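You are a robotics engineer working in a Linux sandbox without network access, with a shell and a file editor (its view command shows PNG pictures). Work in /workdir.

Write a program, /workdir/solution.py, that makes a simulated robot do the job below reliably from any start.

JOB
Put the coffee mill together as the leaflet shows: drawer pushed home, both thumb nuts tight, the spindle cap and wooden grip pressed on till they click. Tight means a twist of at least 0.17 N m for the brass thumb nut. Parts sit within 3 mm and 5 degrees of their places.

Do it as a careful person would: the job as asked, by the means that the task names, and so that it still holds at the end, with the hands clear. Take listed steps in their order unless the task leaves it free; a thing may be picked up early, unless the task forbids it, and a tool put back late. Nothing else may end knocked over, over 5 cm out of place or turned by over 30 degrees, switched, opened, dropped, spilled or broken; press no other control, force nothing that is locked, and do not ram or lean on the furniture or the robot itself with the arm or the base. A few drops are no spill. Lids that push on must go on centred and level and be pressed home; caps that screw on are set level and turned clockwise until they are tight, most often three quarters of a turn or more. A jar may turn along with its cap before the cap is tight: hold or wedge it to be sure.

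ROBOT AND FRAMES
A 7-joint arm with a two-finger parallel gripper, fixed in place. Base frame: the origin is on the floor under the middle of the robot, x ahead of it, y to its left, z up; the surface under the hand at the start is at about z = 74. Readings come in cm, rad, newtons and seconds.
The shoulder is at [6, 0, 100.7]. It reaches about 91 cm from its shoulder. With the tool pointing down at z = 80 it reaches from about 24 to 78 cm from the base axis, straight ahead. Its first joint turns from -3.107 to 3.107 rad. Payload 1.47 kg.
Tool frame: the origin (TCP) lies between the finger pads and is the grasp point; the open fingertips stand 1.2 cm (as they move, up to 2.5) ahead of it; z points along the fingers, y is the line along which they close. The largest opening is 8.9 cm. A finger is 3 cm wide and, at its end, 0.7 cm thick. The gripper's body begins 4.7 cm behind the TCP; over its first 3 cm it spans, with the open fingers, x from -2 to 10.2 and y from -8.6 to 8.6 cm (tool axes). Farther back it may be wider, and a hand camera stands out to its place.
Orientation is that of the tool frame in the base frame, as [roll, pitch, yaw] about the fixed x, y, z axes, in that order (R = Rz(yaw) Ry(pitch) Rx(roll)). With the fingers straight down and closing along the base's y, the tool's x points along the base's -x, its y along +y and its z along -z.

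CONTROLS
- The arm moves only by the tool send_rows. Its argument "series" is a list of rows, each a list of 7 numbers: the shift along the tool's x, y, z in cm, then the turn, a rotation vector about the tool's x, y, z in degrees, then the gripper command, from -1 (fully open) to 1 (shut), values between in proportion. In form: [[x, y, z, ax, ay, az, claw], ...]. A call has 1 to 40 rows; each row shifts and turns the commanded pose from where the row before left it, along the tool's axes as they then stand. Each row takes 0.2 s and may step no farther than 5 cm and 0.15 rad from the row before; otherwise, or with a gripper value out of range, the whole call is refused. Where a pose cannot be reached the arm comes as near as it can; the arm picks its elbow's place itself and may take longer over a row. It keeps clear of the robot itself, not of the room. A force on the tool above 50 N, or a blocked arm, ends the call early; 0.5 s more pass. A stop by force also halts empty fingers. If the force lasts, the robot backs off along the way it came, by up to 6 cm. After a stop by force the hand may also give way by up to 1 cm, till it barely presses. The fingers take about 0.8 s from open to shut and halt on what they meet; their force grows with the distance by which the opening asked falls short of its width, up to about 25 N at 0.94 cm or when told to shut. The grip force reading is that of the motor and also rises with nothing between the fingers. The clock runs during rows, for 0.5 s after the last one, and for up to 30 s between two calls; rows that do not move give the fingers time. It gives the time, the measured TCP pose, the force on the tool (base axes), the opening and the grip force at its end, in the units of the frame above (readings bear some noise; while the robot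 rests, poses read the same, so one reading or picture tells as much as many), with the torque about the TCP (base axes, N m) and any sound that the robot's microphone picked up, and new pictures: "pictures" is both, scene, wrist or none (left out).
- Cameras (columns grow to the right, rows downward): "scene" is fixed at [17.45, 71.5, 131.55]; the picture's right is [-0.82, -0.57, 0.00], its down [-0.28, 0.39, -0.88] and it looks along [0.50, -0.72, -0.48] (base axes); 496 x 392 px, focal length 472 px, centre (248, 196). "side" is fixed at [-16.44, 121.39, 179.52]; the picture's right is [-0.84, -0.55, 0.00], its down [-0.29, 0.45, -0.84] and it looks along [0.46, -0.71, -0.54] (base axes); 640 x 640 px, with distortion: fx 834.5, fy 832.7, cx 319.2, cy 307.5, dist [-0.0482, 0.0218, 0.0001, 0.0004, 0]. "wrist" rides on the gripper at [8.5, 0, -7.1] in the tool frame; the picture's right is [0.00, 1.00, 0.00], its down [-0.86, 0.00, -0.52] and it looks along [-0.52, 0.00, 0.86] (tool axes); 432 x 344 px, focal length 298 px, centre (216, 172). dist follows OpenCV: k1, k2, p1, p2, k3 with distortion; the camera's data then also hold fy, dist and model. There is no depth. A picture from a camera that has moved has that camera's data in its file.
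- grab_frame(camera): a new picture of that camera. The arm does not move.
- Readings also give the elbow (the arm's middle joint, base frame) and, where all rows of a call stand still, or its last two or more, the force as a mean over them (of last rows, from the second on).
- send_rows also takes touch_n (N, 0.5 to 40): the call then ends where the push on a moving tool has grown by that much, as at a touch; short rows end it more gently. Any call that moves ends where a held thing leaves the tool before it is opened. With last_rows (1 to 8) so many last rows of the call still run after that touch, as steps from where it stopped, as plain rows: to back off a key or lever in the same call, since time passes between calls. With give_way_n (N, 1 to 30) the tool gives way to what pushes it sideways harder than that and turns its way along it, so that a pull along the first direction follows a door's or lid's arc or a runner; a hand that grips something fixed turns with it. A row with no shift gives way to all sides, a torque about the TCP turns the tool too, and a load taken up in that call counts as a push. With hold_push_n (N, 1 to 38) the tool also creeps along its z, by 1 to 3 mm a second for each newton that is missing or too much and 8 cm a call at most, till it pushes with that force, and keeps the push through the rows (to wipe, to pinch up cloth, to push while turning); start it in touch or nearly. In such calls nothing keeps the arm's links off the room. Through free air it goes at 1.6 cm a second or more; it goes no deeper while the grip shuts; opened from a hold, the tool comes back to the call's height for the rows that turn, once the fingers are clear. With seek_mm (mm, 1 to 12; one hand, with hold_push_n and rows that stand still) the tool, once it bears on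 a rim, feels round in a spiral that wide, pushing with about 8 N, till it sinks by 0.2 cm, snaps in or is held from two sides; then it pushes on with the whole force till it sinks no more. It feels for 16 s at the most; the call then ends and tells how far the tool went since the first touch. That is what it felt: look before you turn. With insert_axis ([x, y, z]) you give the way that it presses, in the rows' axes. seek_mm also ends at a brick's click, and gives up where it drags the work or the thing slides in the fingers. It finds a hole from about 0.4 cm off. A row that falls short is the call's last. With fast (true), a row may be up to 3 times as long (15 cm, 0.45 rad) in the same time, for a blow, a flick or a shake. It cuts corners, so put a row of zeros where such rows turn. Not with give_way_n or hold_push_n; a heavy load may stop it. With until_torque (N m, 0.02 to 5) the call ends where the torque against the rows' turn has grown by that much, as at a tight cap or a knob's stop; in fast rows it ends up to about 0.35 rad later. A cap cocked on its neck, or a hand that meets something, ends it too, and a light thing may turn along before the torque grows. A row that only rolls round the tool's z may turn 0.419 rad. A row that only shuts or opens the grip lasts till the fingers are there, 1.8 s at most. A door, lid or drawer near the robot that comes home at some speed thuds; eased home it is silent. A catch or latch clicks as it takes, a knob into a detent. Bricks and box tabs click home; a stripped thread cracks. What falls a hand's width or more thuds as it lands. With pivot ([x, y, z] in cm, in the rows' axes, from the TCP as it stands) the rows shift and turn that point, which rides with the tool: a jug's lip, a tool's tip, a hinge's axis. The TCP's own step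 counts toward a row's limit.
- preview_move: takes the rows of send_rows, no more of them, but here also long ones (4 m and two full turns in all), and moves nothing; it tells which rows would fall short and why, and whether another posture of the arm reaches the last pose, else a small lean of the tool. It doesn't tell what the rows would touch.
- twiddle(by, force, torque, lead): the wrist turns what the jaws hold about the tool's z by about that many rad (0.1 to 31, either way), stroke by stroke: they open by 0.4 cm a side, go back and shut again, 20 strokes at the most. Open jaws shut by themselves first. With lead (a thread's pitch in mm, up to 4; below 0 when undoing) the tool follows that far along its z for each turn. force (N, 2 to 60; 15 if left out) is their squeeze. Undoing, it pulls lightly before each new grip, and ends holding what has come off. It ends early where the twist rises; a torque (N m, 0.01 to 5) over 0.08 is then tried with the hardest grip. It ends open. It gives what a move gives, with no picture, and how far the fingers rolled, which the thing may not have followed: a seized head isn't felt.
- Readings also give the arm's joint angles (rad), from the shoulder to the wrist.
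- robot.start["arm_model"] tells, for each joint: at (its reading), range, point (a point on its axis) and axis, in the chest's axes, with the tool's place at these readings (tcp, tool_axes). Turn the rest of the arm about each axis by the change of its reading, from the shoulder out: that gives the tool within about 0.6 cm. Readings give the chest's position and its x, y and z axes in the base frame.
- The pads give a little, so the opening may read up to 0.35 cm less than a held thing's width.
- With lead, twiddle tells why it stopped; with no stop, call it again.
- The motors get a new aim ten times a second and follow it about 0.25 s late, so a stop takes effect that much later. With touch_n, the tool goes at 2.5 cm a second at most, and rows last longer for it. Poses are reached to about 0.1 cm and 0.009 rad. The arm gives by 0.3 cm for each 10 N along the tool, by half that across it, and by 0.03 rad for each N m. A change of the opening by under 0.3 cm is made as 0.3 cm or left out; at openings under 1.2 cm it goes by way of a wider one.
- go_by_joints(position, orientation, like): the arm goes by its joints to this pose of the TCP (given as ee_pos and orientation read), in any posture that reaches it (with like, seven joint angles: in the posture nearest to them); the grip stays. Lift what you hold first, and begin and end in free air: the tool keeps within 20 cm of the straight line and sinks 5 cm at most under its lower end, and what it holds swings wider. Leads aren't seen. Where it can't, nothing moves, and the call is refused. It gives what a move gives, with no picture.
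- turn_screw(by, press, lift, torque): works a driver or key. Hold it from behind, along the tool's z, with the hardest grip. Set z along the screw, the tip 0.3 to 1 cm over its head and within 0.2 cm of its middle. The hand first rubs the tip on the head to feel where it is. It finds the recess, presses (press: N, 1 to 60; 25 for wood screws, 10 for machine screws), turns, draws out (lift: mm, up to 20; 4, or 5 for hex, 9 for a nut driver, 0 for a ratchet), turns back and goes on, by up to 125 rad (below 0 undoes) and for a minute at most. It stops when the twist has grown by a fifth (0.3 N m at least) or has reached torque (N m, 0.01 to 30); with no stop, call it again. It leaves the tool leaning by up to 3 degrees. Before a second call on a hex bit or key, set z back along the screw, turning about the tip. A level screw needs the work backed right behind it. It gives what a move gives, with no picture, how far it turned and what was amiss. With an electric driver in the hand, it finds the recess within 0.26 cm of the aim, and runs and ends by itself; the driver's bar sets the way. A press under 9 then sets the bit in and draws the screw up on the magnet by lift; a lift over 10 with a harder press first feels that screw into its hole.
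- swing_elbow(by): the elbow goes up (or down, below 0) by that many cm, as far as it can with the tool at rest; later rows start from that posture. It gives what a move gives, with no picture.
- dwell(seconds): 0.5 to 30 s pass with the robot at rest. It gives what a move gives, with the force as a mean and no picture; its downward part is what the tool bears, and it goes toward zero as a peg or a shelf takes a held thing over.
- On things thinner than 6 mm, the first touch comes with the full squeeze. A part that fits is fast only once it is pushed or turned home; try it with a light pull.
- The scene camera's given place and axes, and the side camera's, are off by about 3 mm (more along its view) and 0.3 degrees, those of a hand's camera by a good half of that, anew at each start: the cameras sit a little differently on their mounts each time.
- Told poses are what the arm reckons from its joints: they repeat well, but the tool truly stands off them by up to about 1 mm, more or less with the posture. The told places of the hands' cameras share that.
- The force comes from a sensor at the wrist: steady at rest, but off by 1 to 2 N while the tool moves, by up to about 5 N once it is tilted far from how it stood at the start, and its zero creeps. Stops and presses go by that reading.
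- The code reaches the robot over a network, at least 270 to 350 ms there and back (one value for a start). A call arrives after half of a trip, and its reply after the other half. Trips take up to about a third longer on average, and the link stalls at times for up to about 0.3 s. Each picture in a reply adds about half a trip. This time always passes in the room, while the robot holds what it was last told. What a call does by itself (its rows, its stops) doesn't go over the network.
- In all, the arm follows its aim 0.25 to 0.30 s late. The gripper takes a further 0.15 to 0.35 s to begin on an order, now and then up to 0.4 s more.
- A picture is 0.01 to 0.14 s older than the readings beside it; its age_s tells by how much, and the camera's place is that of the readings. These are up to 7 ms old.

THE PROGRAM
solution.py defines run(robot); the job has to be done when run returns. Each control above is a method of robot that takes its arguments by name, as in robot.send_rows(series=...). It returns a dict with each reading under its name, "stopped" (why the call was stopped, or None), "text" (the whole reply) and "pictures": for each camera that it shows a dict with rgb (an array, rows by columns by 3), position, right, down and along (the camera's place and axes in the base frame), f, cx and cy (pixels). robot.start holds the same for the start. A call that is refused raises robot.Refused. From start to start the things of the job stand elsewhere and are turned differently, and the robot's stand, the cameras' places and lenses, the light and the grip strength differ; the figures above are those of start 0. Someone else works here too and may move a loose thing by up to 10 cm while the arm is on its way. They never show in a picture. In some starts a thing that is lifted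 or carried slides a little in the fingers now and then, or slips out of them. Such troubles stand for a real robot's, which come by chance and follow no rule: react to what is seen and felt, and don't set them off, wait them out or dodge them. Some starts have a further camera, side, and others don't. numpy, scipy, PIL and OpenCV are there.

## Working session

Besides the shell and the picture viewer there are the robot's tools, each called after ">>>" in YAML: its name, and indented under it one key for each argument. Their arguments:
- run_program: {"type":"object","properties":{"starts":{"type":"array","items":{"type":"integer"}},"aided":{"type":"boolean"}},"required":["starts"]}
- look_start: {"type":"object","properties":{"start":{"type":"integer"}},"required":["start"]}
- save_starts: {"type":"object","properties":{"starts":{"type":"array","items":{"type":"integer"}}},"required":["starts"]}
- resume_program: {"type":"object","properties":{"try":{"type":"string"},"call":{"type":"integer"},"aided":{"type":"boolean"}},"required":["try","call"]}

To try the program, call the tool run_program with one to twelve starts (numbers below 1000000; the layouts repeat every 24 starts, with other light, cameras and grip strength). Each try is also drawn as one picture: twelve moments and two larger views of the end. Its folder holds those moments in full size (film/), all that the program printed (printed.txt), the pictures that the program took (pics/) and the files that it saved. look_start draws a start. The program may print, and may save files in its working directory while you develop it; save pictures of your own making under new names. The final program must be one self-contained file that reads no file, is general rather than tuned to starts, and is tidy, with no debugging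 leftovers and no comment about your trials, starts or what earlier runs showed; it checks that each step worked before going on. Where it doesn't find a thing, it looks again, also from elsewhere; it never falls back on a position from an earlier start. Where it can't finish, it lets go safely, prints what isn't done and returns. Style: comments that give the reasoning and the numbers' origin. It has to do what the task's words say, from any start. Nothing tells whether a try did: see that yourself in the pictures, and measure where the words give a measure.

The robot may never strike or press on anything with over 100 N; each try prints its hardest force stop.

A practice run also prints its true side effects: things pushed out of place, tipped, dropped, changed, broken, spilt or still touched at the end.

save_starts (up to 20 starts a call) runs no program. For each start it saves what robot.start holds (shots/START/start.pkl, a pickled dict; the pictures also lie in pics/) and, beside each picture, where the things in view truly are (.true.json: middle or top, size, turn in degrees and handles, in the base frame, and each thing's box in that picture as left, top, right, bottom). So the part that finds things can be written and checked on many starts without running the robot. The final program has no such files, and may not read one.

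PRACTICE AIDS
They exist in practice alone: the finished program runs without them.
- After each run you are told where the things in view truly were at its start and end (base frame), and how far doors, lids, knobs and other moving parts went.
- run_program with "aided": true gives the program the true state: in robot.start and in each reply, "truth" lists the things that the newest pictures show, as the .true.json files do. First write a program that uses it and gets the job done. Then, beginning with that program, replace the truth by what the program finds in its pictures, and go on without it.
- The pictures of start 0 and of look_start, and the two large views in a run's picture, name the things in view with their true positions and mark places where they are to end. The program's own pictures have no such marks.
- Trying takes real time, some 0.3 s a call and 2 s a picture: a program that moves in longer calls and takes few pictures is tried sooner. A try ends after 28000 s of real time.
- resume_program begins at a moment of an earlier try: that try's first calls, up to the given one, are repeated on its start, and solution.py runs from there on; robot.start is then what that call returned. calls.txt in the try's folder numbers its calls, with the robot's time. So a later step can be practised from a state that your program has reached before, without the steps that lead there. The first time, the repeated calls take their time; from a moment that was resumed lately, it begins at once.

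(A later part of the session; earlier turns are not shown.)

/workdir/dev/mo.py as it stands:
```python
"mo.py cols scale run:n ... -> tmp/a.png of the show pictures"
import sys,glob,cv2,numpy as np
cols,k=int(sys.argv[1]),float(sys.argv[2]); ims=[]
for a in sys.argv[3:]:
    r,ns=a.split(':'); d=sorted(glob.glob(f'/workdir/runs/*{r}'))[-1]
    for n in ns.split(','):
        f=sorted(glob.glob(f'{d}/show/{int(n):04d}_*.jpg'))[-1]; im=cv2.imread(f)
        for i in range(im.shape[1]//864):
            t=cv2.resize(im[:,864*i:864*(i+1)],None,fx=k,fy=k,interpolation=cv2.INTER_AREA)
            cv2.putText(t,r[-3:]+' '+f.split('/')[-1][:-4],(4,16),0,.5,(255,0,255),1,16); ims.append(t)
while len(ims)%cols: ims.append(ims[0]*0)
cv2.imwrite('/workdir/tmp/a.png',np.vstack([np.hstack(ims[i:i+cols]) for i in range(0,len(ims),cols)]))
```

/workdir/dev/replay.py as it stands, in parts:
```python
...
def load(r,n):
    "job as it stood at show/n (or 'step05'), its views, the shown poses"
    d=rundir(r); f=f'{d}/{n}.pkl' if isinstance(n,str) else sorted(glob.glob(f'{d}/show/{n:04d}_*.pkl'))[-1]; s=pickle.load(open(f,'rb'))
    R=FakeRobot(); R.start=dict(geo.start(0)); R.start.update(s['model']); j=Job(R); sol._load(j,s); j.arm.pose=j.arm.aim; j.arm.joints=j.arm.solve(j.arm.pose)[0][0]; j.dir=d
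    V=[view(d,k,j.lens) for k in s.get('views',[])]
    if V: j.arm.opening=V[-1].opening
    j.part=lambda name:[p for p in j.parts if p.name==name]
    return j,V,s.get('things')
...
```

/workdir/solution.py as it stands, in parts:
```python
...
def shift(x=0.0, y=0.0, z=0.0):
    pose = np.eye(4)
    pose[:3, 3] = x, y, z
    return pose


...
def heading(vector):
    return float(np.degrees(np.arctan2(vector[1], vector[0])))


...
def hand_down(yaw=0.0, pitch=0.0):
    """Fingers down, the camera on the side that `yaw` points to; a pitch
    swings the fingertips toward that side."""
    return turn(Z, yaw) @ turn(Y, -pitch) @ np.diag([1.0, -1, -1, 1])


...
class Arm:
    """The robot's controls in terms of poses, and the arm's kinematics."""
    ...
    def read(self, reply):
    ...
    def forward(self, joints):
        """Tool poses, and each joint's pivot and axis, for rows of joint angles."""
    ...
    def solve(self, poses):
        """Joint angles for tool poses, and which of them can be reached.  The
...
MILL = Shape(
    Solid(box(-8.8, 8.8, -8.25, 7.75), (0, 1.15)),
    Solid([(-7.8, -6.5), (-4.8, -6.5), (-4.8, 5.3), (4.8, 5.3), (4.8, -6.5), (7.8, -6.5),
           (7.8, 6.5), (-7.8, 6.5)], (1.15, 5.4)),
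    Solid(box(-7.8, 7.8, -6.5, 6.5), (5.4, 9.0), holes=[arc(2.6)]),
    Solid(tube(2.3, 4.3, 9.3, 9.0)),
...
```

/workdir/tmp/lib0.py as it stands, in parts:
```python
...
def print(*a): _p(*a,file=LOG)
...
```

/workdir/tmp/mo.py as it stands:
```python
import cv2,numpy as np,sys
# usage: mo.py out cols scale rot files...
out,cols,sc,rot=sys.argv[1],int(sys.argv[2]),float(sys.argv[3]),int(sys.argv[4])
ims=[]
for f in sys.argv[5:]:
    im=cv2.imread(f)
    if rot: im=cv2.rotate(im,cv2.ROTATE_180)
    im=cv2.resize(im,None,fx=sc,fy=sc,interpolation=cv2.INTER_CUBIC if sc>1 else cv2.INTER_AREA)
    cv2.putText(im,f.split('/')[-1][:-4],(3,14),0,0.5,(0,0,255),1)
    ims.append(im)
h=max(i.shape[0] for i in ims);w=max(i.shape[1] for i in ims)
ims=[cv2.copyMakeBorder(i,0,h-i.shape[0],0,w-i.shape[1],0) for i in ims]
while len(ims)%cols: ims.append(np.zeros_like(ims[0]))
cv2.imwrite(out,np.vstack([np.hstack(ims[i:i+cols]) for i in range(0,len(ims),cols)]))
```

```bash
cd /workdir; sed -n 22,40p runs/044_start210/log.txt | cut -c1-120; echo; sed -n 106,138p runs/044_start247/log.txt | cut -c1-200; echo; sed -n 140,172p runs/044_start249/log.txt | cut -c1-200
```

```text
   6.0 #3 REFUSED go_by_joints it found no way there; nothing moved
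   6.0 #3 route [ 28.77 -31.33  98.34] 1
  15.7 #6 route [ 40.52 -17.57  98.34] 1
  18.1 #8 route [44.74  0.02 98.34] 1
  20.3 #10 route [40.51 17.61 98.34] 1
  22.7 #12 route [28.76 31.37 98.34] 1
  24.9 #14 route [38.77 45.15 97.84] 1
  27.2 #16 route [49.6  34.8  97.84] 1
  30.0 #18 route [57.28 21.95 97.84] 1
  32.0 #20 route [61.27  7.51 97.84] 1
  34.4 #22 route [61.27 -7.47 97.84] 1
  37.4 #24 route [ 57.29 -21.9   97.84] 1
  39.8 #26 route [ 49.61 -34.76  97.84] 1
  43.8 #29 route [ 38.79 -45.11  97.84] 1
  48.1 #32 route [ 55.16 -56.54  97.05] 1
  50.6 #34 route [ 67.38 -42.96  97.05] 1
  53.3 #36 route [ 75.96 -26.83  97.05] 1
  55.3 #38 route [80.37 -9.11 97.05] 1
  58.1 #40 route [80.37  9.16 97.05] 1

 229.4 #142 mill 0.67 moved [ 0.19 -0.19] -2.3
 232.7 #143    glide 6 miss [-0.09  0.04  0.03] [ 0.32  0.4  -1.09]
 236.8 #145    glide 4 miss [-0.01 -0.01 -0.03] [0.21 0.29 0.  ]
 238.1 #146    glide 2 miss [-0.06 -0.06  0.01] [0.21 0.29 0.  ]
 238.1 #146 route [53.45 -6.16 97.24] 1
 241.2 #149 route [ 60.18 -13.69  95.88] 1
 244.7 #151 mill 0.71 moved [ 0.02 -0.  ] -0.1
 244.7 #151 mill way [[52.9, -11.0, -94.0], [52.9, -11.0, -94.0], [56.0, -10.9, -94.0], [56.0, -10.9, -90.0], [56.0, -10.9, -90.0]] 0.3 []
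 247.1 #152 route [ 48.74 -10.74  90.35] 1
 250.8 #155 mill 0.64 moved [ 0.02 -0.03] 0.1
 255.5 #156    glide 16 miss [ 0.01  0.03 -0.13] [-0.21  0.   -0.14] after jump [-0.03  0.03  0.05]
 257.5 #157 clamp 4.92
 259.2 #158    ! send_rows stopped in row 4: the force on the tool passed its limit at 50 N (the readings are from af [] open 4.92
 259.2 #159 mill 0.69 moved [-0.07  0.02] -0.0
 260.9 #160    glide 1 miss [ 0.19 -0.03 -0.15] [-0.44 -0.   -0.04]
 264.5 #162    glide 4 miss [-0.07 -0.04  0.03] [-0.26 -0.   -0.04]
 265.8 #163    glide 2 miss [-0.09 -0.05 -0.  ] [-0.26 -0.   -0.04]
 265.8 #163 route [ 52.38 -15.85  97.24] 1
 269.0 #166 route [ 61.16 -10.93  95.88] 1
 272.4 #168 mill 0.71 moved [-0.03  0.03] 0.1
 272.4 #168 mill way [[53.4, -11.0, -94.2], [53.4, -11.0, -94.2], [56.0, -10.9, -94.2], [56.0, -10.9, -90.0], [56.0, -10.9, -90.0]] 0.3 []
 275.1 #169 route [ 49.21 -10.68  90.35] 1
 279.1 #172 mill 0.65 moved [ 0.02 -0.  ] -0.1
 283.8 #173    glide 16 miss [ 0.02 -0.01 -0.08] [-0.09 -0.11 -0.08] after jump [ 0.03 -0.01  0.02]
 286.0 #174 clamp 4.92
 287.6 #175    ! send_rows stopped in row 3: the force on the tool passed its limit at 50 N (the readings are from af [] open 4.92
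 287.6 #176 mill 0.62 moved [-0.07  0.02] 0.3
 289.3 #177    glide 1 miss [ 0.15 -0.04 -0.15] [-0.49 -0.    0.15]
 292.8 #179    glide 3 miss [-0.12 -0.04  0.04] [-0.32  0.11  0.15]
 294.1 #180    glide 2 miss [-0.06  0.01 -0.  ] [-0.44  0.11  0.15]
 294.1 #180 route [ 52.79 -15.79  97.24] 1
 297.3 #183 route [ 61.57 -10.88  95.88] 1
 300.7 #185 mill 0.71 moved [-0.03  0.02] -0.1

 302.3 #177 gauge burr 758 [0.69, 0.3, 0.59, 0.6, 0.61] [-0.   -0.    0.01] [0.   0.31 0.  ] 4.16
 302.3 #177       true ring burr [55.8, -11.7, 86.8] tilt 0 yaw -31.0 mine-true [0.04 0.01 0.01] tilt 0.0
 302.3 #177 mill 0.73 moved [ 0.02 -0.03] 0.2
 302.3 #177       true ring burr [55.8, -11.7, 86.8] tilt 0 yaw -31.0 mine-true [0.04 0.01 0.01] tilt 0.0
 305.0 #178    glide 5 miss [ 0.01  0.02 -0.03] [ 0.09  0.6  -0.05] after jump [-0.05 -0.02  0.01]
 310.7 #181 gate 9.3 0 9.2 [-0.7 -0.1 -0.3] [0.01 0.01]
 312.8 #182    glide 6 miss [ 0.03  0.05 -0.05] [ 0. -0. -0.]
 312.8 #183 gauge burr 725 [0.58, 0.44, 0.61, 0.64, 0.63] [ 0.01  0.01 -0.05] [ 0.    4.54 -0.  ] 4.16
 312.8 #183       true ring burr [56.0, -11.7, 86.8] tilt 4 yaw -30.0 mine-true [ 0.03  0.01 -0.02] tilt 4.6
 312.8 #183 mill 0.73 moved [0.02 0.02] -0.0
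 312.8 #183       true ring burr [56.0, -11.7, 86.8] tilt 4 yaw -30.0 mine-true [ 0.03  0.01 -0.02] tilt 4.6
 315.6 #184    glide 5 miss [ 0.02  0.01 -0.03] [-0.07 -0.07  0.23]
 320.1 #186    glide 7 miss [-0.05 -0.01  0.11] [0.11 0.04 0.23]
 320.1 #186 gate 9.3 1 8.66 [-2.7 -1.1  0. ] [ 0.01 -0.04]
 323.6 #188 stall? 8.43 8.25 [-1.3 -0.4  1.1]
 326.4 #189    ! send_rows stopped in row 10: the force on the tool passed its limit at 50 N (the readings are from a [] open 4.16
 327.3 #190    ! send_rows stopped in row 1: the force on the tool passed its limit at 50 N (the readings are from af [] open 4.16
 329.2 #191    ! send_rows stopped in row 3: the force on the tool passed its limit at 50 N (the readings are from af [] open 4.16
 330.4 #192    glide 2 miss [ 0.   -0.01  0.18] [0.11 0.27 0.23]
 330.4 #192 stall? 8.43 8.25 [-0.8  0.6  2.2]
 338.5 #193    glide 36 miss [ 0.02 -0.05  0.17] [-0.03  0.27  0.12]
 339.9 #194    glide 2 miss [ 0.   -0.01  0.18] [-0.05  0.04 -0.28]
 339.9 #194 lowered 8.43 8.25 [-1.4 -1.1  2.9]
 343.9 #196    glide 4 miss [0.02 0.01 0.03] [ 0.02  0.04 -0.17]
 345.1 #197    glide 2 miss [-0.05  0.01  0.02] [-0.06  0.04 -0.28]
 345.1 #197 route [ 55.95 -11.69  90.82] 1
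 348.1 #200 route [ 56.62 -10.37  90.66] 2
 352.7 #203 mill 0.74 moved [0.01 0.02] -0.0
 352.7 #203 examine burr [0.25, 0.82, 0.82] short -0.00 aside 0.04 askew 0.2
 352.7 #203       true ring burr [55.9, -11.7, 83.1] tilt 0 yaw -27.0 mine-true [ 0.03  0.07 -0.  ] tilt 0.2
 352.7 #203 ===== spindle cpu 27
 352.7 #203 route [68.88  5.04 91.44] 2
 356.3 #206 route [66.11  6.83 90.78] 1
```

```bash
cd /workdir; export OMP_NUM_THREADS=1 OPENBLAS_NUM_THREADS=1; sed -n 70,106p runs/044_start247/log.txt | grep "drag\|way" | cut -c1-200; python - <<'E'
import sys; sys.path.insert(0,'/workdir/dev')
from replay import *
j,V,T=load('044_start247',159)
for b in j.boards: print(b.pose[:3,3],heading(b.pose[:3,0]),b.shape.bounds)
print(j.mill.pose[:3,3],MILL.bounds)
E
python dev/mo.py 2 0.7 044_start247:57; cp solution.py tmp/keep.py; (cat src/[a-b]_*.py | grep -v '#D$'; cat <<'E'
def run(robot):
    np.set_printoptions(precision=2, suppress=True, linewidth=200)
    arm=Arm(robot); print(arm.joints)
    def go(j):
        pose=arm.forward(j)[0][0]
        try:
            o=robot.go_by_joints(position=pose[:3,3].tolist(),like=list(map(float,j)),orientation=Rotation.from_matrix(pose[:3,:3]).as_euler('xyz').tolist()); arm.read(o)
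            print('ok',j,'->',arm.joints,arm.pose[:3,3],o['elbow']); return True
        except robot.Refused as e: print('no',j,pose[:3,3]); return False
    j0=arm.joints; goal=arm.solve(arm.pose)[0][0]
    for s in (1,.5,.25,.125,.25,.375,.5,.5,.625,.75,1,1): go(j0+s*(goal-j0))
    g2=arm.solve(shift(44,0,112)@hand_down())[0][0]
    for k in range(3): go(g2)
    arm.aim=arm.pose
    try: print(robot.send_rows(series=[[0.1,0,0,0,0,0,-1]]*3,hold_push_n=3,touch_n=20,insert_axis=[0,0,1])['text'][:300])
    except robot.Refused as e: print(e)
E
) > solution.py
```

```text
 181.3 #110 drag [ 0.57 -0.16] -1 lag 0.0 4.92 [ 8.7 -0.1  0.4]
 183.6 #112 drag [-0.08  0.02] 0 lag 0.0 4.92 [8.4 0.3 0.5]
 185.7 #114 drag [ 0.05 -0.02] 0 lag 0.0 4.92 [ 9.9 -0.6 -5.5]
 187.8 #116 drag [-0.24 -0.01] -8 lag -7.0 5.16 [ 2.5  0.1 -2.1]
 190.5 #118 drag [-0.35  0.19] -9 lag -17.0 5.64 [-0.7  0.  -4.6]
 208.6 #129 mill way [[52.8, -10.7, -141.4], [52.8, -10.7, -141.4], [53.0, -10.9, -141.4], [53.0, -10.9, -90.0], [56.0, -10.9, -90.0]] 0.3 []
 222.2 #136 drag [-0.03 -0.01] -8 lag -6.0 5.12 [-2.3 -0.1  0.1]
 224.7 #138 drag [-0.18  0.4 ] -9 lag -16.0 5.52 [0.3 1.8 0.2]
 227.2 #140 drag [-0.31 -0.09] -7 lag -22.0 6.04 [-3.5  1.6  0.2]
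peak MB 81Traceback (most recent call last):
  File "<stdin>", line 3, in <module>
  File "/workdir/dev/replay.py", line 14, in load
    d=rundir(r); f=f'{d}/{n}.pkl' if isinstance(n,str) else sorted(glob.glob(f'{d}/show/{n:04d}_*.pkl'))[-1]; s=pickle.load(open(f,'rb'))
                                                            ~~~~~~~~~~~~~~~~~~~~~~~~~~~~~~~~~~~~~~~~~~~~^^^^
IndexError: list index out of range
Traceback (most recent call last):
  File "/workdir/dev/mo.py", line 7, in <module>
    f=sorted(glob.glob(f'{d}/show/{int(n):04d}_*.jpg'))[-1]; im=cv2.imread(f)
      ~~~~~~~~~~~~~~~~~~~~~~~~~~~~~~~~~~~~~~~~~~~~~~~~~^^^^
IndexError: list index out of range
```

>>> run_program:
  starts: [210]
  aided: true

```text
start 210: the program ran to its end; ended at 21 s after 16 calls; force stops 0; side effects: none; picture: runs/045_start210/film.png
truly, at the start (base frame, cm): coffee mill middle [65.0, -15.0, 81.9], turned -159.0 degrees; ring burr middle [75.9, 7.7, 76.1], turned -162.0 degrees; mill spindle middle [69.5, 0.5, 81.4], turned -90.0 degrees; coil spring middle [62.6, -0.5, 75.8], turned -107.0 degrees; spring collar middle [63.0, 4.5, 75.8], turned -90.0 degrees; bean hopper middle [76.5, 22.7, 76.9], turned 48.0 degrees; brass pillar middle [65.2, 33.5, 76.3], turned 110.0 degrees; hopper lid middle [75.1, -36.2, 75.9], turned -90.0 degrees; brass pillar middle [64.4, 28.4, 76.3], turned -98.0 degrees; hopper lid middle [67.3, -36.2, 75.9], turned -90.0 degrees; iron bridge middle [51.0, 11.0, 76.0], turned -90.0 degrees; bearing bush middle [56.3, 30.8, 74.7], turned 162.0 degrees; setting wheel middle [56.5, 3.0, 75.8], turned -90.0 degrees; fibre washer middle [52.0, -34.0, 75.7], turned -90.0 degrees; crank handle middle [59.9,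 -36.0, 76.4], turned -99.0 degrees; mill drawer middle [70.5, -50.2, 77.2], turned -90.0 degrees
truly, at the end (base frame, cm): coffee mill middle [65.0, -15.0, 81.9], turned -159.0 degrees; ring burr middle [75.9, 7.7, 76.1], turned -162.0 degrees; mill spindle middle [69.5, 0.5, 81.4], turned -90.0 degrees; coil spring middle [62.6, -0.5, 75.8], turned -107.0 degrees; spring collar middle [63.0, 4.5, 75.8], turned -90.0 degrees; bean hopper middle [76.5, 22.7, 76.9], turned 48.0 degrees; brass pillar middle [65.2, 33.5, 76.3], turned 110.0 degrees; hopper lid middle [75.1, -36.2, 75.9], turned -90.0 degrees; brass pillar middle [64.4, 28.4, 76.3], turned -98.0 degrees; hopper lid middle [67.3, -36.2, 75.9], turned -90.0 degrees; iron bridge middle [51.0, 11.0, 76.0], turned -90.0 degrees; bearing bush middle [56.3, 30.8, 74.7], turned 162.0 degrees; setting wheel middle [56.5, 3.0, 75.8], turned -90.0 degrees; fibre washer middle [52.0, -34.0, 75.7], turned -90.0 degrees; crank handle middle [59.9, -36.0, 76.4], turned -99.0 degrees; mill drawer middle [70.5, -50.2, 77.2], turned -90.0 degrees
[-1.74 -1.05  0.7   2.05  0.64  1.94  2.06]
ok [-0.27 -0.58  0.    2.11  0.    1.6   2.87] -> [-0.26 -0.58 -0.01  2.12  0.    1.6   2.88] [ 34.89  -7.98 112.29] [-5.19, 3.01, 128.1]
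no [-1.   -0.81  0.35  2.08  0.32  1.77  2.47] [ 31.15  -6.75 116.45]
no [-1.37 -0.93  0.52  2.06  0.48  1.86  2.27] [ 32.36  -6.31 115.52]
ok [-1.55 -0.99  0.61  2.06  0.56  1.9   2.17] -> [-1.51 -0.97  0.61  2.06  0.54  1.88  2.2 ] [ 33.61  -6.77 114.17] [7.6, 21.91, 120.81]
no [-1.37 -0.93  0.52  2.06  0.48  1.86  2.27] [ 32.36  -6.31 115.52]
no [-1.19 -0.87  0.43  2.07  0.4   1.82  2.37] [ 31.51  -6.35 116.27]
no [-1.   -0.81  0.35  2.08  0.32  1.77  2.47] [ 31.15  -6.75 116.45]
no [-1.   -0.81  0.35  2.08  0.32  1.77  2.47] [ 31.15  -6.75 116.45]
no [-0.82 -0.75  0.26  2.09  0.24  1.73  2.57] [ 31.34  -7.3  116.1 ]
ok [-0.64 -0.7   0.17  2.1   0.16  1.69  2.67] -> [-0.65 -0.69  0.18  2.09  0.17  1.69  2.66] [ 32.09  -7.83 115.29] [-5.19, 9.7, 126.5]
ok [-0.27 -0.58  0.    2.11  0.    1.6   2.87] -> [-0.26 -0.58 -0.01  2.12 -0.    1.6   2.88] [ 34.93  -8.02 112.26] [-5.2, 2.9, 128.1]
ok [-0.27 -0.58  0.    2.11  0.    1.6   2.87] -> [-0.29 -0.58  0.01  2.12  0.01  1.6   2.86] [ 34.89  -8.02 112.27] [-5.11, 3.51, 128.11]
ok [-0.   -0.32  0.    1.92  0.    1.53 -0.  ] -> [ 0.   -0.31 -0.    1.92  0.    1.54 -0.  ] [ 44.06   0.02 112.  ] [1.99, -0.0, 130.19]
ok [-0.   -0.32  0.    1.92  0.    1.53 -0.  ] -> [ 0.   -0.31 -0.    1.92  0.    1.54  0.  ] [ 44.05   0.   111.99] [1.99, -0.0, 130.19]
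ok [-0.   -0.32  0.    1.92  0.    1.53 -0.  ] -> [ 0.   -0.31 -0.    1.92  0.    1.54  0.  ] [ 44.05   0.   111.99] [1.99, -0.0, 130.19]
t: 20.9
ee_pos: [44.31, 0.02, 111.57]
orientation: [-3.141, 0.004, 0.002]
contact_force: [-0.1, 0.3, 0.0]
moment: [-0.04, -0.01, 0.0]
opening: 8.87
gripper_force: 0.0
joint angles: [0.002, -0.305, -0.002, 1.925, 0.0, 1.524, 0.0]
elbow: [2.19, -0.01, 130.21]
joints allow a turn about the tool's z of:
```

View /workdir/tmp/a.png

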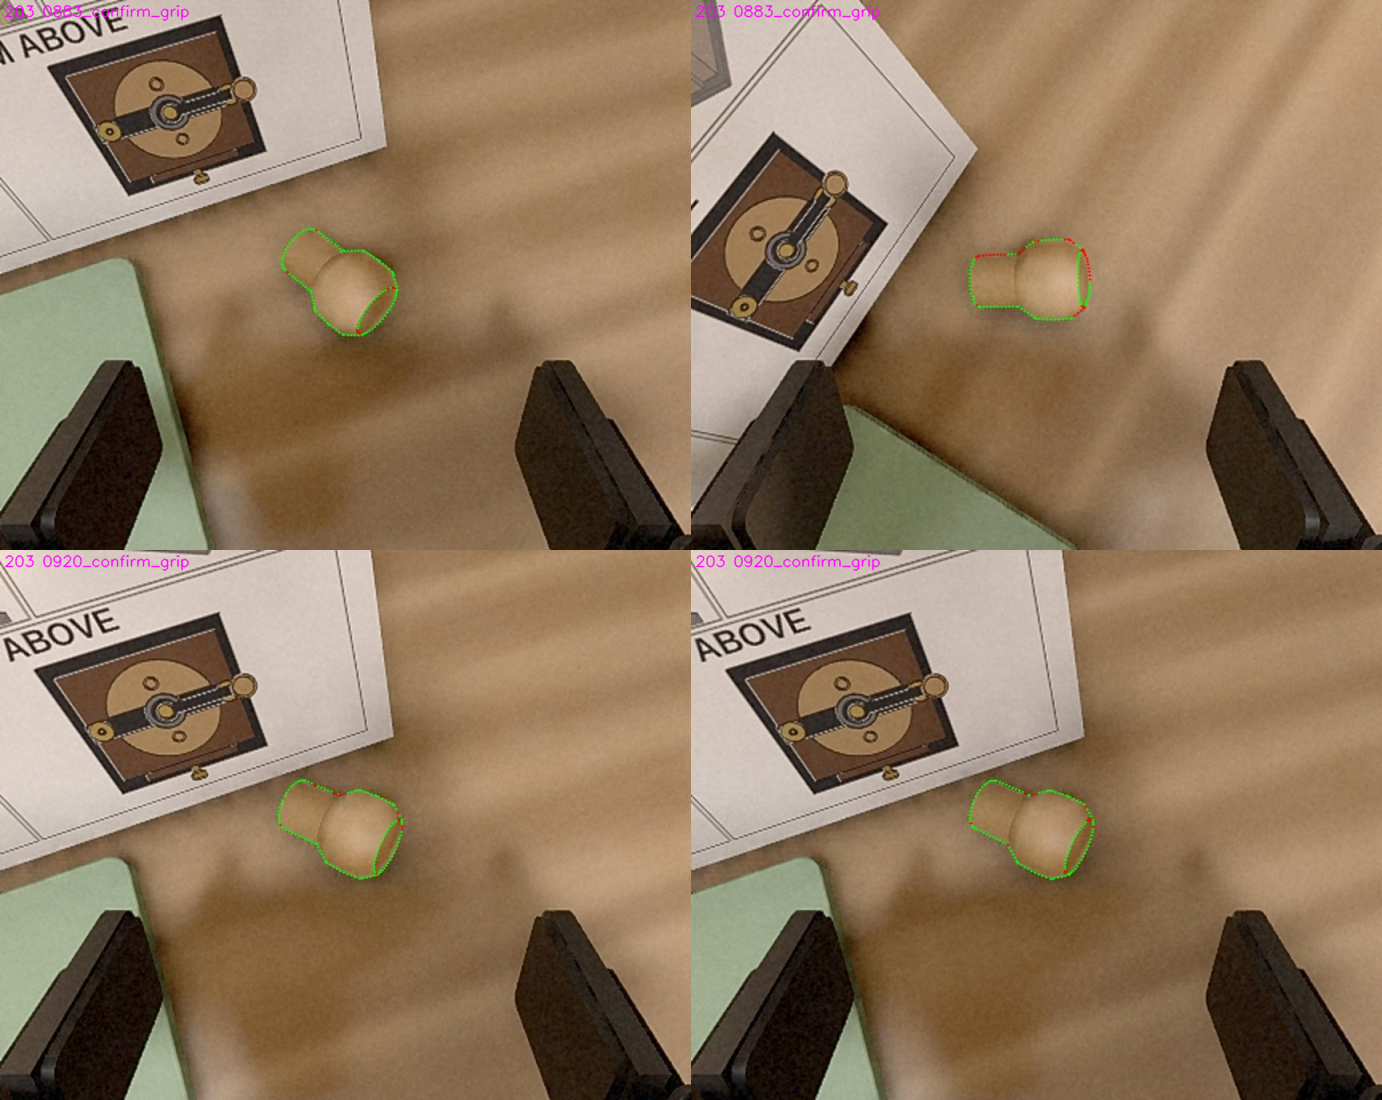

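```bash
cd /workdir && ls && wc -l src/* && cat dev/build.sh && cat src/a_base.py src/b_arm.py
```

```text
__pycache__
dev
pics
runs
shots
solution.py
src
src_033
start0
tmp
    91 src/a_base.py
   146 src/b_arm.py
   243 src/c_shapes.py
   318 src/d_view.py
   305 src/e_find.py
   252 src/f_plan.py
    85 src/g_parts.py
   272 src/h_scout.py
   330 src/i_handle.py
   435 src/j_job.py
  2477 total
#!/bin/bash
# build.sh [dev|final] -> solution.py ; always also dev/sol.py (with the dev wrapper)
cd /workdir; cat src/[a-z]_*.py dev/wrap.py > dev/sol.py
if [ "$1" = dev ]; then cp dev/sol.py solution.py; elif [ "$1" = final ]; then cat src/[a-z]_*.py | grep -v '#D$' > solution.py; fi
python -m py_compile dev/sol.py solution.py; python -m pyflakes dev/sol.py 2>/dev/null
"""Put the coffee mill together as its leaflet shows.

Every thing of the job has a small solid model.  The wrist camera's sharp edges
are fitted to these models, which tells where a part lies, how it sits in the
fingers and whether it has gone home; the same models keep the hand clear of
the other things.  Lengths are in cm, angles in degrees, joint angles in rad,
and a pose is a 4 x 4 matrix in the robot's base frame.
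"""
import itertools
from collections import namedtuple
from contextlib import suppress
from functools import cached_property, lru_cache

import cv2
import numpy as np
from scipy import ndimage
from scipy.spatial import cKDTree
from scipy.spatial.transform import Rotation

cv2.setNumThreads(1)

TABLE = 74.0                    # the table's top, from the task
X, Y, Z = np.eye(3)


# ---------------------------------------------------------------- poses

def shift(x=0.0, y=0.0, z=0.0):
    pose = np.eye(4)
    pose[:3, 3] = x, y, z
    return pose


def turn(axis, degrees, about=(0, 0, 0)):
    """A turn round an axis that runs through the point `about`."""
    pose = np.eye(4)
    pose[:3, :3] = cv2.Rodrigues(unit(axis) * np.radians(degrees))[0]
    pose[:3, 3] = about - pose[:3, :3] @ about
    return pose


def nudge(step, about=(0, 0, 0)):
    """Six numbers as a pose: a shift, and a rotation vector (rad) at `about`."""
    pose = np.eye(4)
    pose[:3, :3] = cv2.Rodrigues(np.array(step[3:6], float))[0]
    pose[:3, 3] = step[:3] + about - pose[:3, :3] @ about
    return pose


def inverse(pose):
    return np.linalg.inv(pose)


def carry(pose, points):
    """Points in a pose's frame, given in the frame that the pose stands in."""
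    return np.asarray(points, float) @ pose[:3, :3].T + pose[:3, 3]


def length(vectors):
    return np.linalg.norm(vectors, axis=-1)


def unit(vectors):
    vectors = np.asarray(vectors, float)
    return vectors / np.maximum(length(vectors), 1e-12)[..., None]


def rotation_vector(matrices):
    return Rotation.from_matrix(matrices[..., :3, :3]).as_rotvec()


def angle_between(a, b):
    return np.degrees(np.arccos(np.clip(np.sum(unit(a) * unit(b), -1), -1, 1)))


def heading(vector):
    return float(np.degrees(np.arctan2(vector[1], vector[0])))


def wrap(degrees, period=360.0):
    return (degrees + period / 2) % period - period / 2


def hand_down(yaw=0.0, pitch=0.0):
    """Fingers down, the camera on the side that `yaw` points to; a pitch
    swings the fingertips toward that side."""
    return turn(Z, yaw) @ turn(Y, -pitch) @ np.diag([1.0, -1, -1, 1])


class Trouble(Exception):
    """A step did not go as planned; the message says what was seen or felt."""


# ---------------------------------------------------------------- the arm

WIDEST = 8.89                   # the fingers' largest opening


def finger_reach(opening):
    """How far the fingertips stand ahead of the TCP.  They swing on links, so
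    this changes with the opening; measured by touching the table."""
    return float(np.interp(opening, [0, 1.1, 2.2, 3.6, 5.3, 7.07, WIDEST],
                           [2.47, 2.54, 2.57, 2.45, 2.25, 1.87, 1.25]))


class Arm:
    """The robot's controls in terms of poses, and the arm's kinematics."""

    def __init__(self, robot):
        self.robot = robot
        model = {key: np.array(value, float)
                 for key, value in robot.start["arm_model"].items()}
        chest = shift(*robot.start["chest position"])
        chest[:3, :3] = np.transpose(robot.start["chest axes"])
        self.zero, self.limits = model["at"], model["range"]
        self.pivots = carry(chest, model["point"])
        self.axes = unit(model["axis"] @ chest[:3, :3].T)
        tool = shift(*model["tcp"])
        tool[:3, :3] = Rotation.from_matrix(model["tool_axes"].T).as_matrix()
        self.tool = chest @ tool
        self.shoulder = self.pivots[1]
        self.claw, self.clicked = -1.0, False
        self.read(robot.start)
        self.aim = self.pose

    def read(self, reply):
        self.pose = shift(*reply["ee_pos"])
        self.pose[:3, :3] = Rotation.from_euler("xyz", reply["orientation"]).as_matrix()
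        self.joints = np.array(reply["joint angles"], float)
        self.opening = reply["opening"]
        self.force = np.array(reply["contact_force"], float)  #D
        self.twist = reply["moment"][2]
        self.stopped = reply["stopped"] or ""
        self.text = reply["text"]
        for line in self.text.splitlines():
            if line.startswith("heard") and ("snap" in line or "pop" in line):
                self.clicked = line.rfind("snap") > line.rfind("pop")   # a push fit pops as it comes off

    def call(self, control, **arguments):
        try:
            self.read(getattr(self.robot, control)(**arguments))
        except self.robot.Refused as refusal:
            raise Trouble(f"{control} was refused: {refusal}") from None

    def forward(self, joints):
        """Tool poses, and each joint's pivot and axis, for rows of joint angles."""
        joints = np.atleast_2d(joints)
        link = np.tile(np.eye(4), (len(joints), 1, 1))
        pivots, axes = [], []
        for pivot, axis, angle in zip(self.pivots, self.axes, (joints - self.zero).T):
            pivots.append(link[:, :3, :3] @ pivot + link[:, :3, 3])
            axes.append(link[:, :3, :3] @ axis)
            step = np.tile(np.eye(4), (len(joints), 1, 1))
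            step[:, :3, :3] = Rotation.from_rotvec(np.outer(angle, axis)).as_matrix()
            step[:, :3, 3] = pivot - step[:, :3, :3] @ pivot
            link = link @ step
        return link @ self.tool, np.stack(pivots, 1), np.stack(axes, 1)

    def solve(self, poses):
        """Joint angles for tool poses, and which of them can be reached.  The
        third joint stays at zero, which keeps the elbow up, away from the table."""
        poses = np.reshape(poses, (-1, 4, 4))
        wrist = poses[:, :3, 3] - 22 * poses[:, :3, 2] - self.shoulder
        joints = np.tile([0, 0.2, 0, 1.3, 0, 1.1, 0], (len(poses), 1))
        joints[:, 0] = np.arctan2(wrist[:, 1], wrist[:, 0])
        rest = np.swapaxes(self.forward(joints)[0], 1, 2)[:, :3, :3] @ poses[:, :3, :3]
        joints[:, 6] = np.arctan2(rest[:, 1, 0] - rest[:, 0, 1], rest[:, 0, 0] + rest[:, 1, 1])
        todo = np.arange(len(poses))
        for _ in range(40):     # damped least squares; 30 cm weigh as much as 1 rad
            now, pivots, axes = self.forward(joints[todo])
            miss = np.c_[(poses[todo, :3, 3] - now[:, :3, 3]) / 30, rotation_vector(
                poses[todo, :3, :3] @ np.swapaxes(now[:, :3, :3], 1, 2))]
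            slope = np.concatenate([np.cross(axes, now[:, None, :3, 3] - pivots) / 30, axes], 2)
            slope[:, 2] = 0
            step = (slope @ np.linalg.solve(np.swapaxes(slope, 1, 2) @ slope + 1e-3 * np.eye(6),
                                            miss[..., None]))[..., 0]
            joints[todo] += step / np.maximum(1, np.abs(step).max(1) / 0.4)[:, None]
            todo = todo[length(miss) > 5e-4]
            if not len(todo):
                break
        joints[:, 6] = wrap(joints[:, 6], 2 * np.pi)
        reached = ((joints > self.limits[:, 0] + 0.06) & (joints < self.limits[:, 1] - 0.06)).all(1)
        reached &= (joints[:, 3] > 0.62) & (joints[:, 3] < 2.9)     # the elbow is straight at 0.4
        reached &= np.abs(joints[:, 4]) < 1.9                       # the wrist is not flipped over
        reached[todo] = False
        return joints, reached

    def jump(self, goal, halvings=3):
        """Go through free air, straight in the joints.  Tool and load have to keep near a
        straight line, so a swing of over 0.8 rad is split, and so is one that is refused."""
        count = int(np.abs(goal - self.joints)[:6].max() / 0.8) + 1
        for joints in np.linspace(self.joints, goal, count + 1)[1:]:
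            pose = self.forward(joints)[0][0]
            try:
                self.call("go_by_joints", position=pose[:3, 3].tolist(), like=joints.tolist(),
                          orientation=Rotation.from_matrix(pose[:3, :3]).as_euler("xyz").tolist())
            except Trouble:
                if not halvings:
                    raise
                if self.jump((self.joints + joints) / 2, halvings - 1):
                    self.jump(joints, halvings - 1)
            self.aim = self.pose
            self.asked = pose  #D
            if self.stopped:
                return False
        return True

    def rows(self, start, goal, step, degrees):
        """Rows for a straight move, in even steps no longer than those given."""
        way = goal[:3, 3] - start[:3, 3]
        spin = rotation_vector(start[:3, :3].T @ goal[:3, :3])
        count = int(max(1, np.ceil(length(way) / step), np.ceil(np.degrees(length(spin)) / degrees)))
        frames = start[:3, :3] @ Rotation.from_rotvec(np.outer(range(count), spin / count)).as_matrix()
        return [[*(way / count @ frame), *np.degrees(spin / count), self.claw] for frame in frames]

    def send(self, rows, **options):
        self.call("send_rows", series=np.array(rows, float).tolist(), **options)

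    def glide(self, *goals, step=3.0, degrees=7.0, **options):
        """Move straight through poses, with one step length for all or one for each.  Rows add up
        from the commanded pose, not the measured one, so that is tracked in `aim`.  True if not stopped."""
        start = self.aim
        rows = [row for leg in zip((start,) + goals, goals, np.broadcast_to(step, len(goals)))
                for row in self.rows(*leg, degrees)]
        for first in range(0, len(rows), 40):
            self.send(rows[first:first + 40], **options)
            if self.stopped or "out of reach" in self.text:
                self.aim = self.pose
                return False
        LOG("   glide", len(rows), "miss", self.pose[:3, 3] - goals[-1][:3, 3], np.degrees(rotation_vector(inverse(goals[-1]) @ self.pose)), *(["after jump", start[:3, 3] - self.asked[:3, 3]] if getattr(self, "asked", None) is not None else [])); self.asked = None  #D
        self.aim = self.pose if "hold_push_n" in options else goals[-1]
        return True

    def grip(self, opening):
        """Bring the fingers to an opening; 0 is the full squeeze."""
        self.claw = float(np.clip(1 - 2 * opening / WIDEST, -1, 1))
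        self.send([[0, 0, 0, 0, 0, 0, self.claw]])
```

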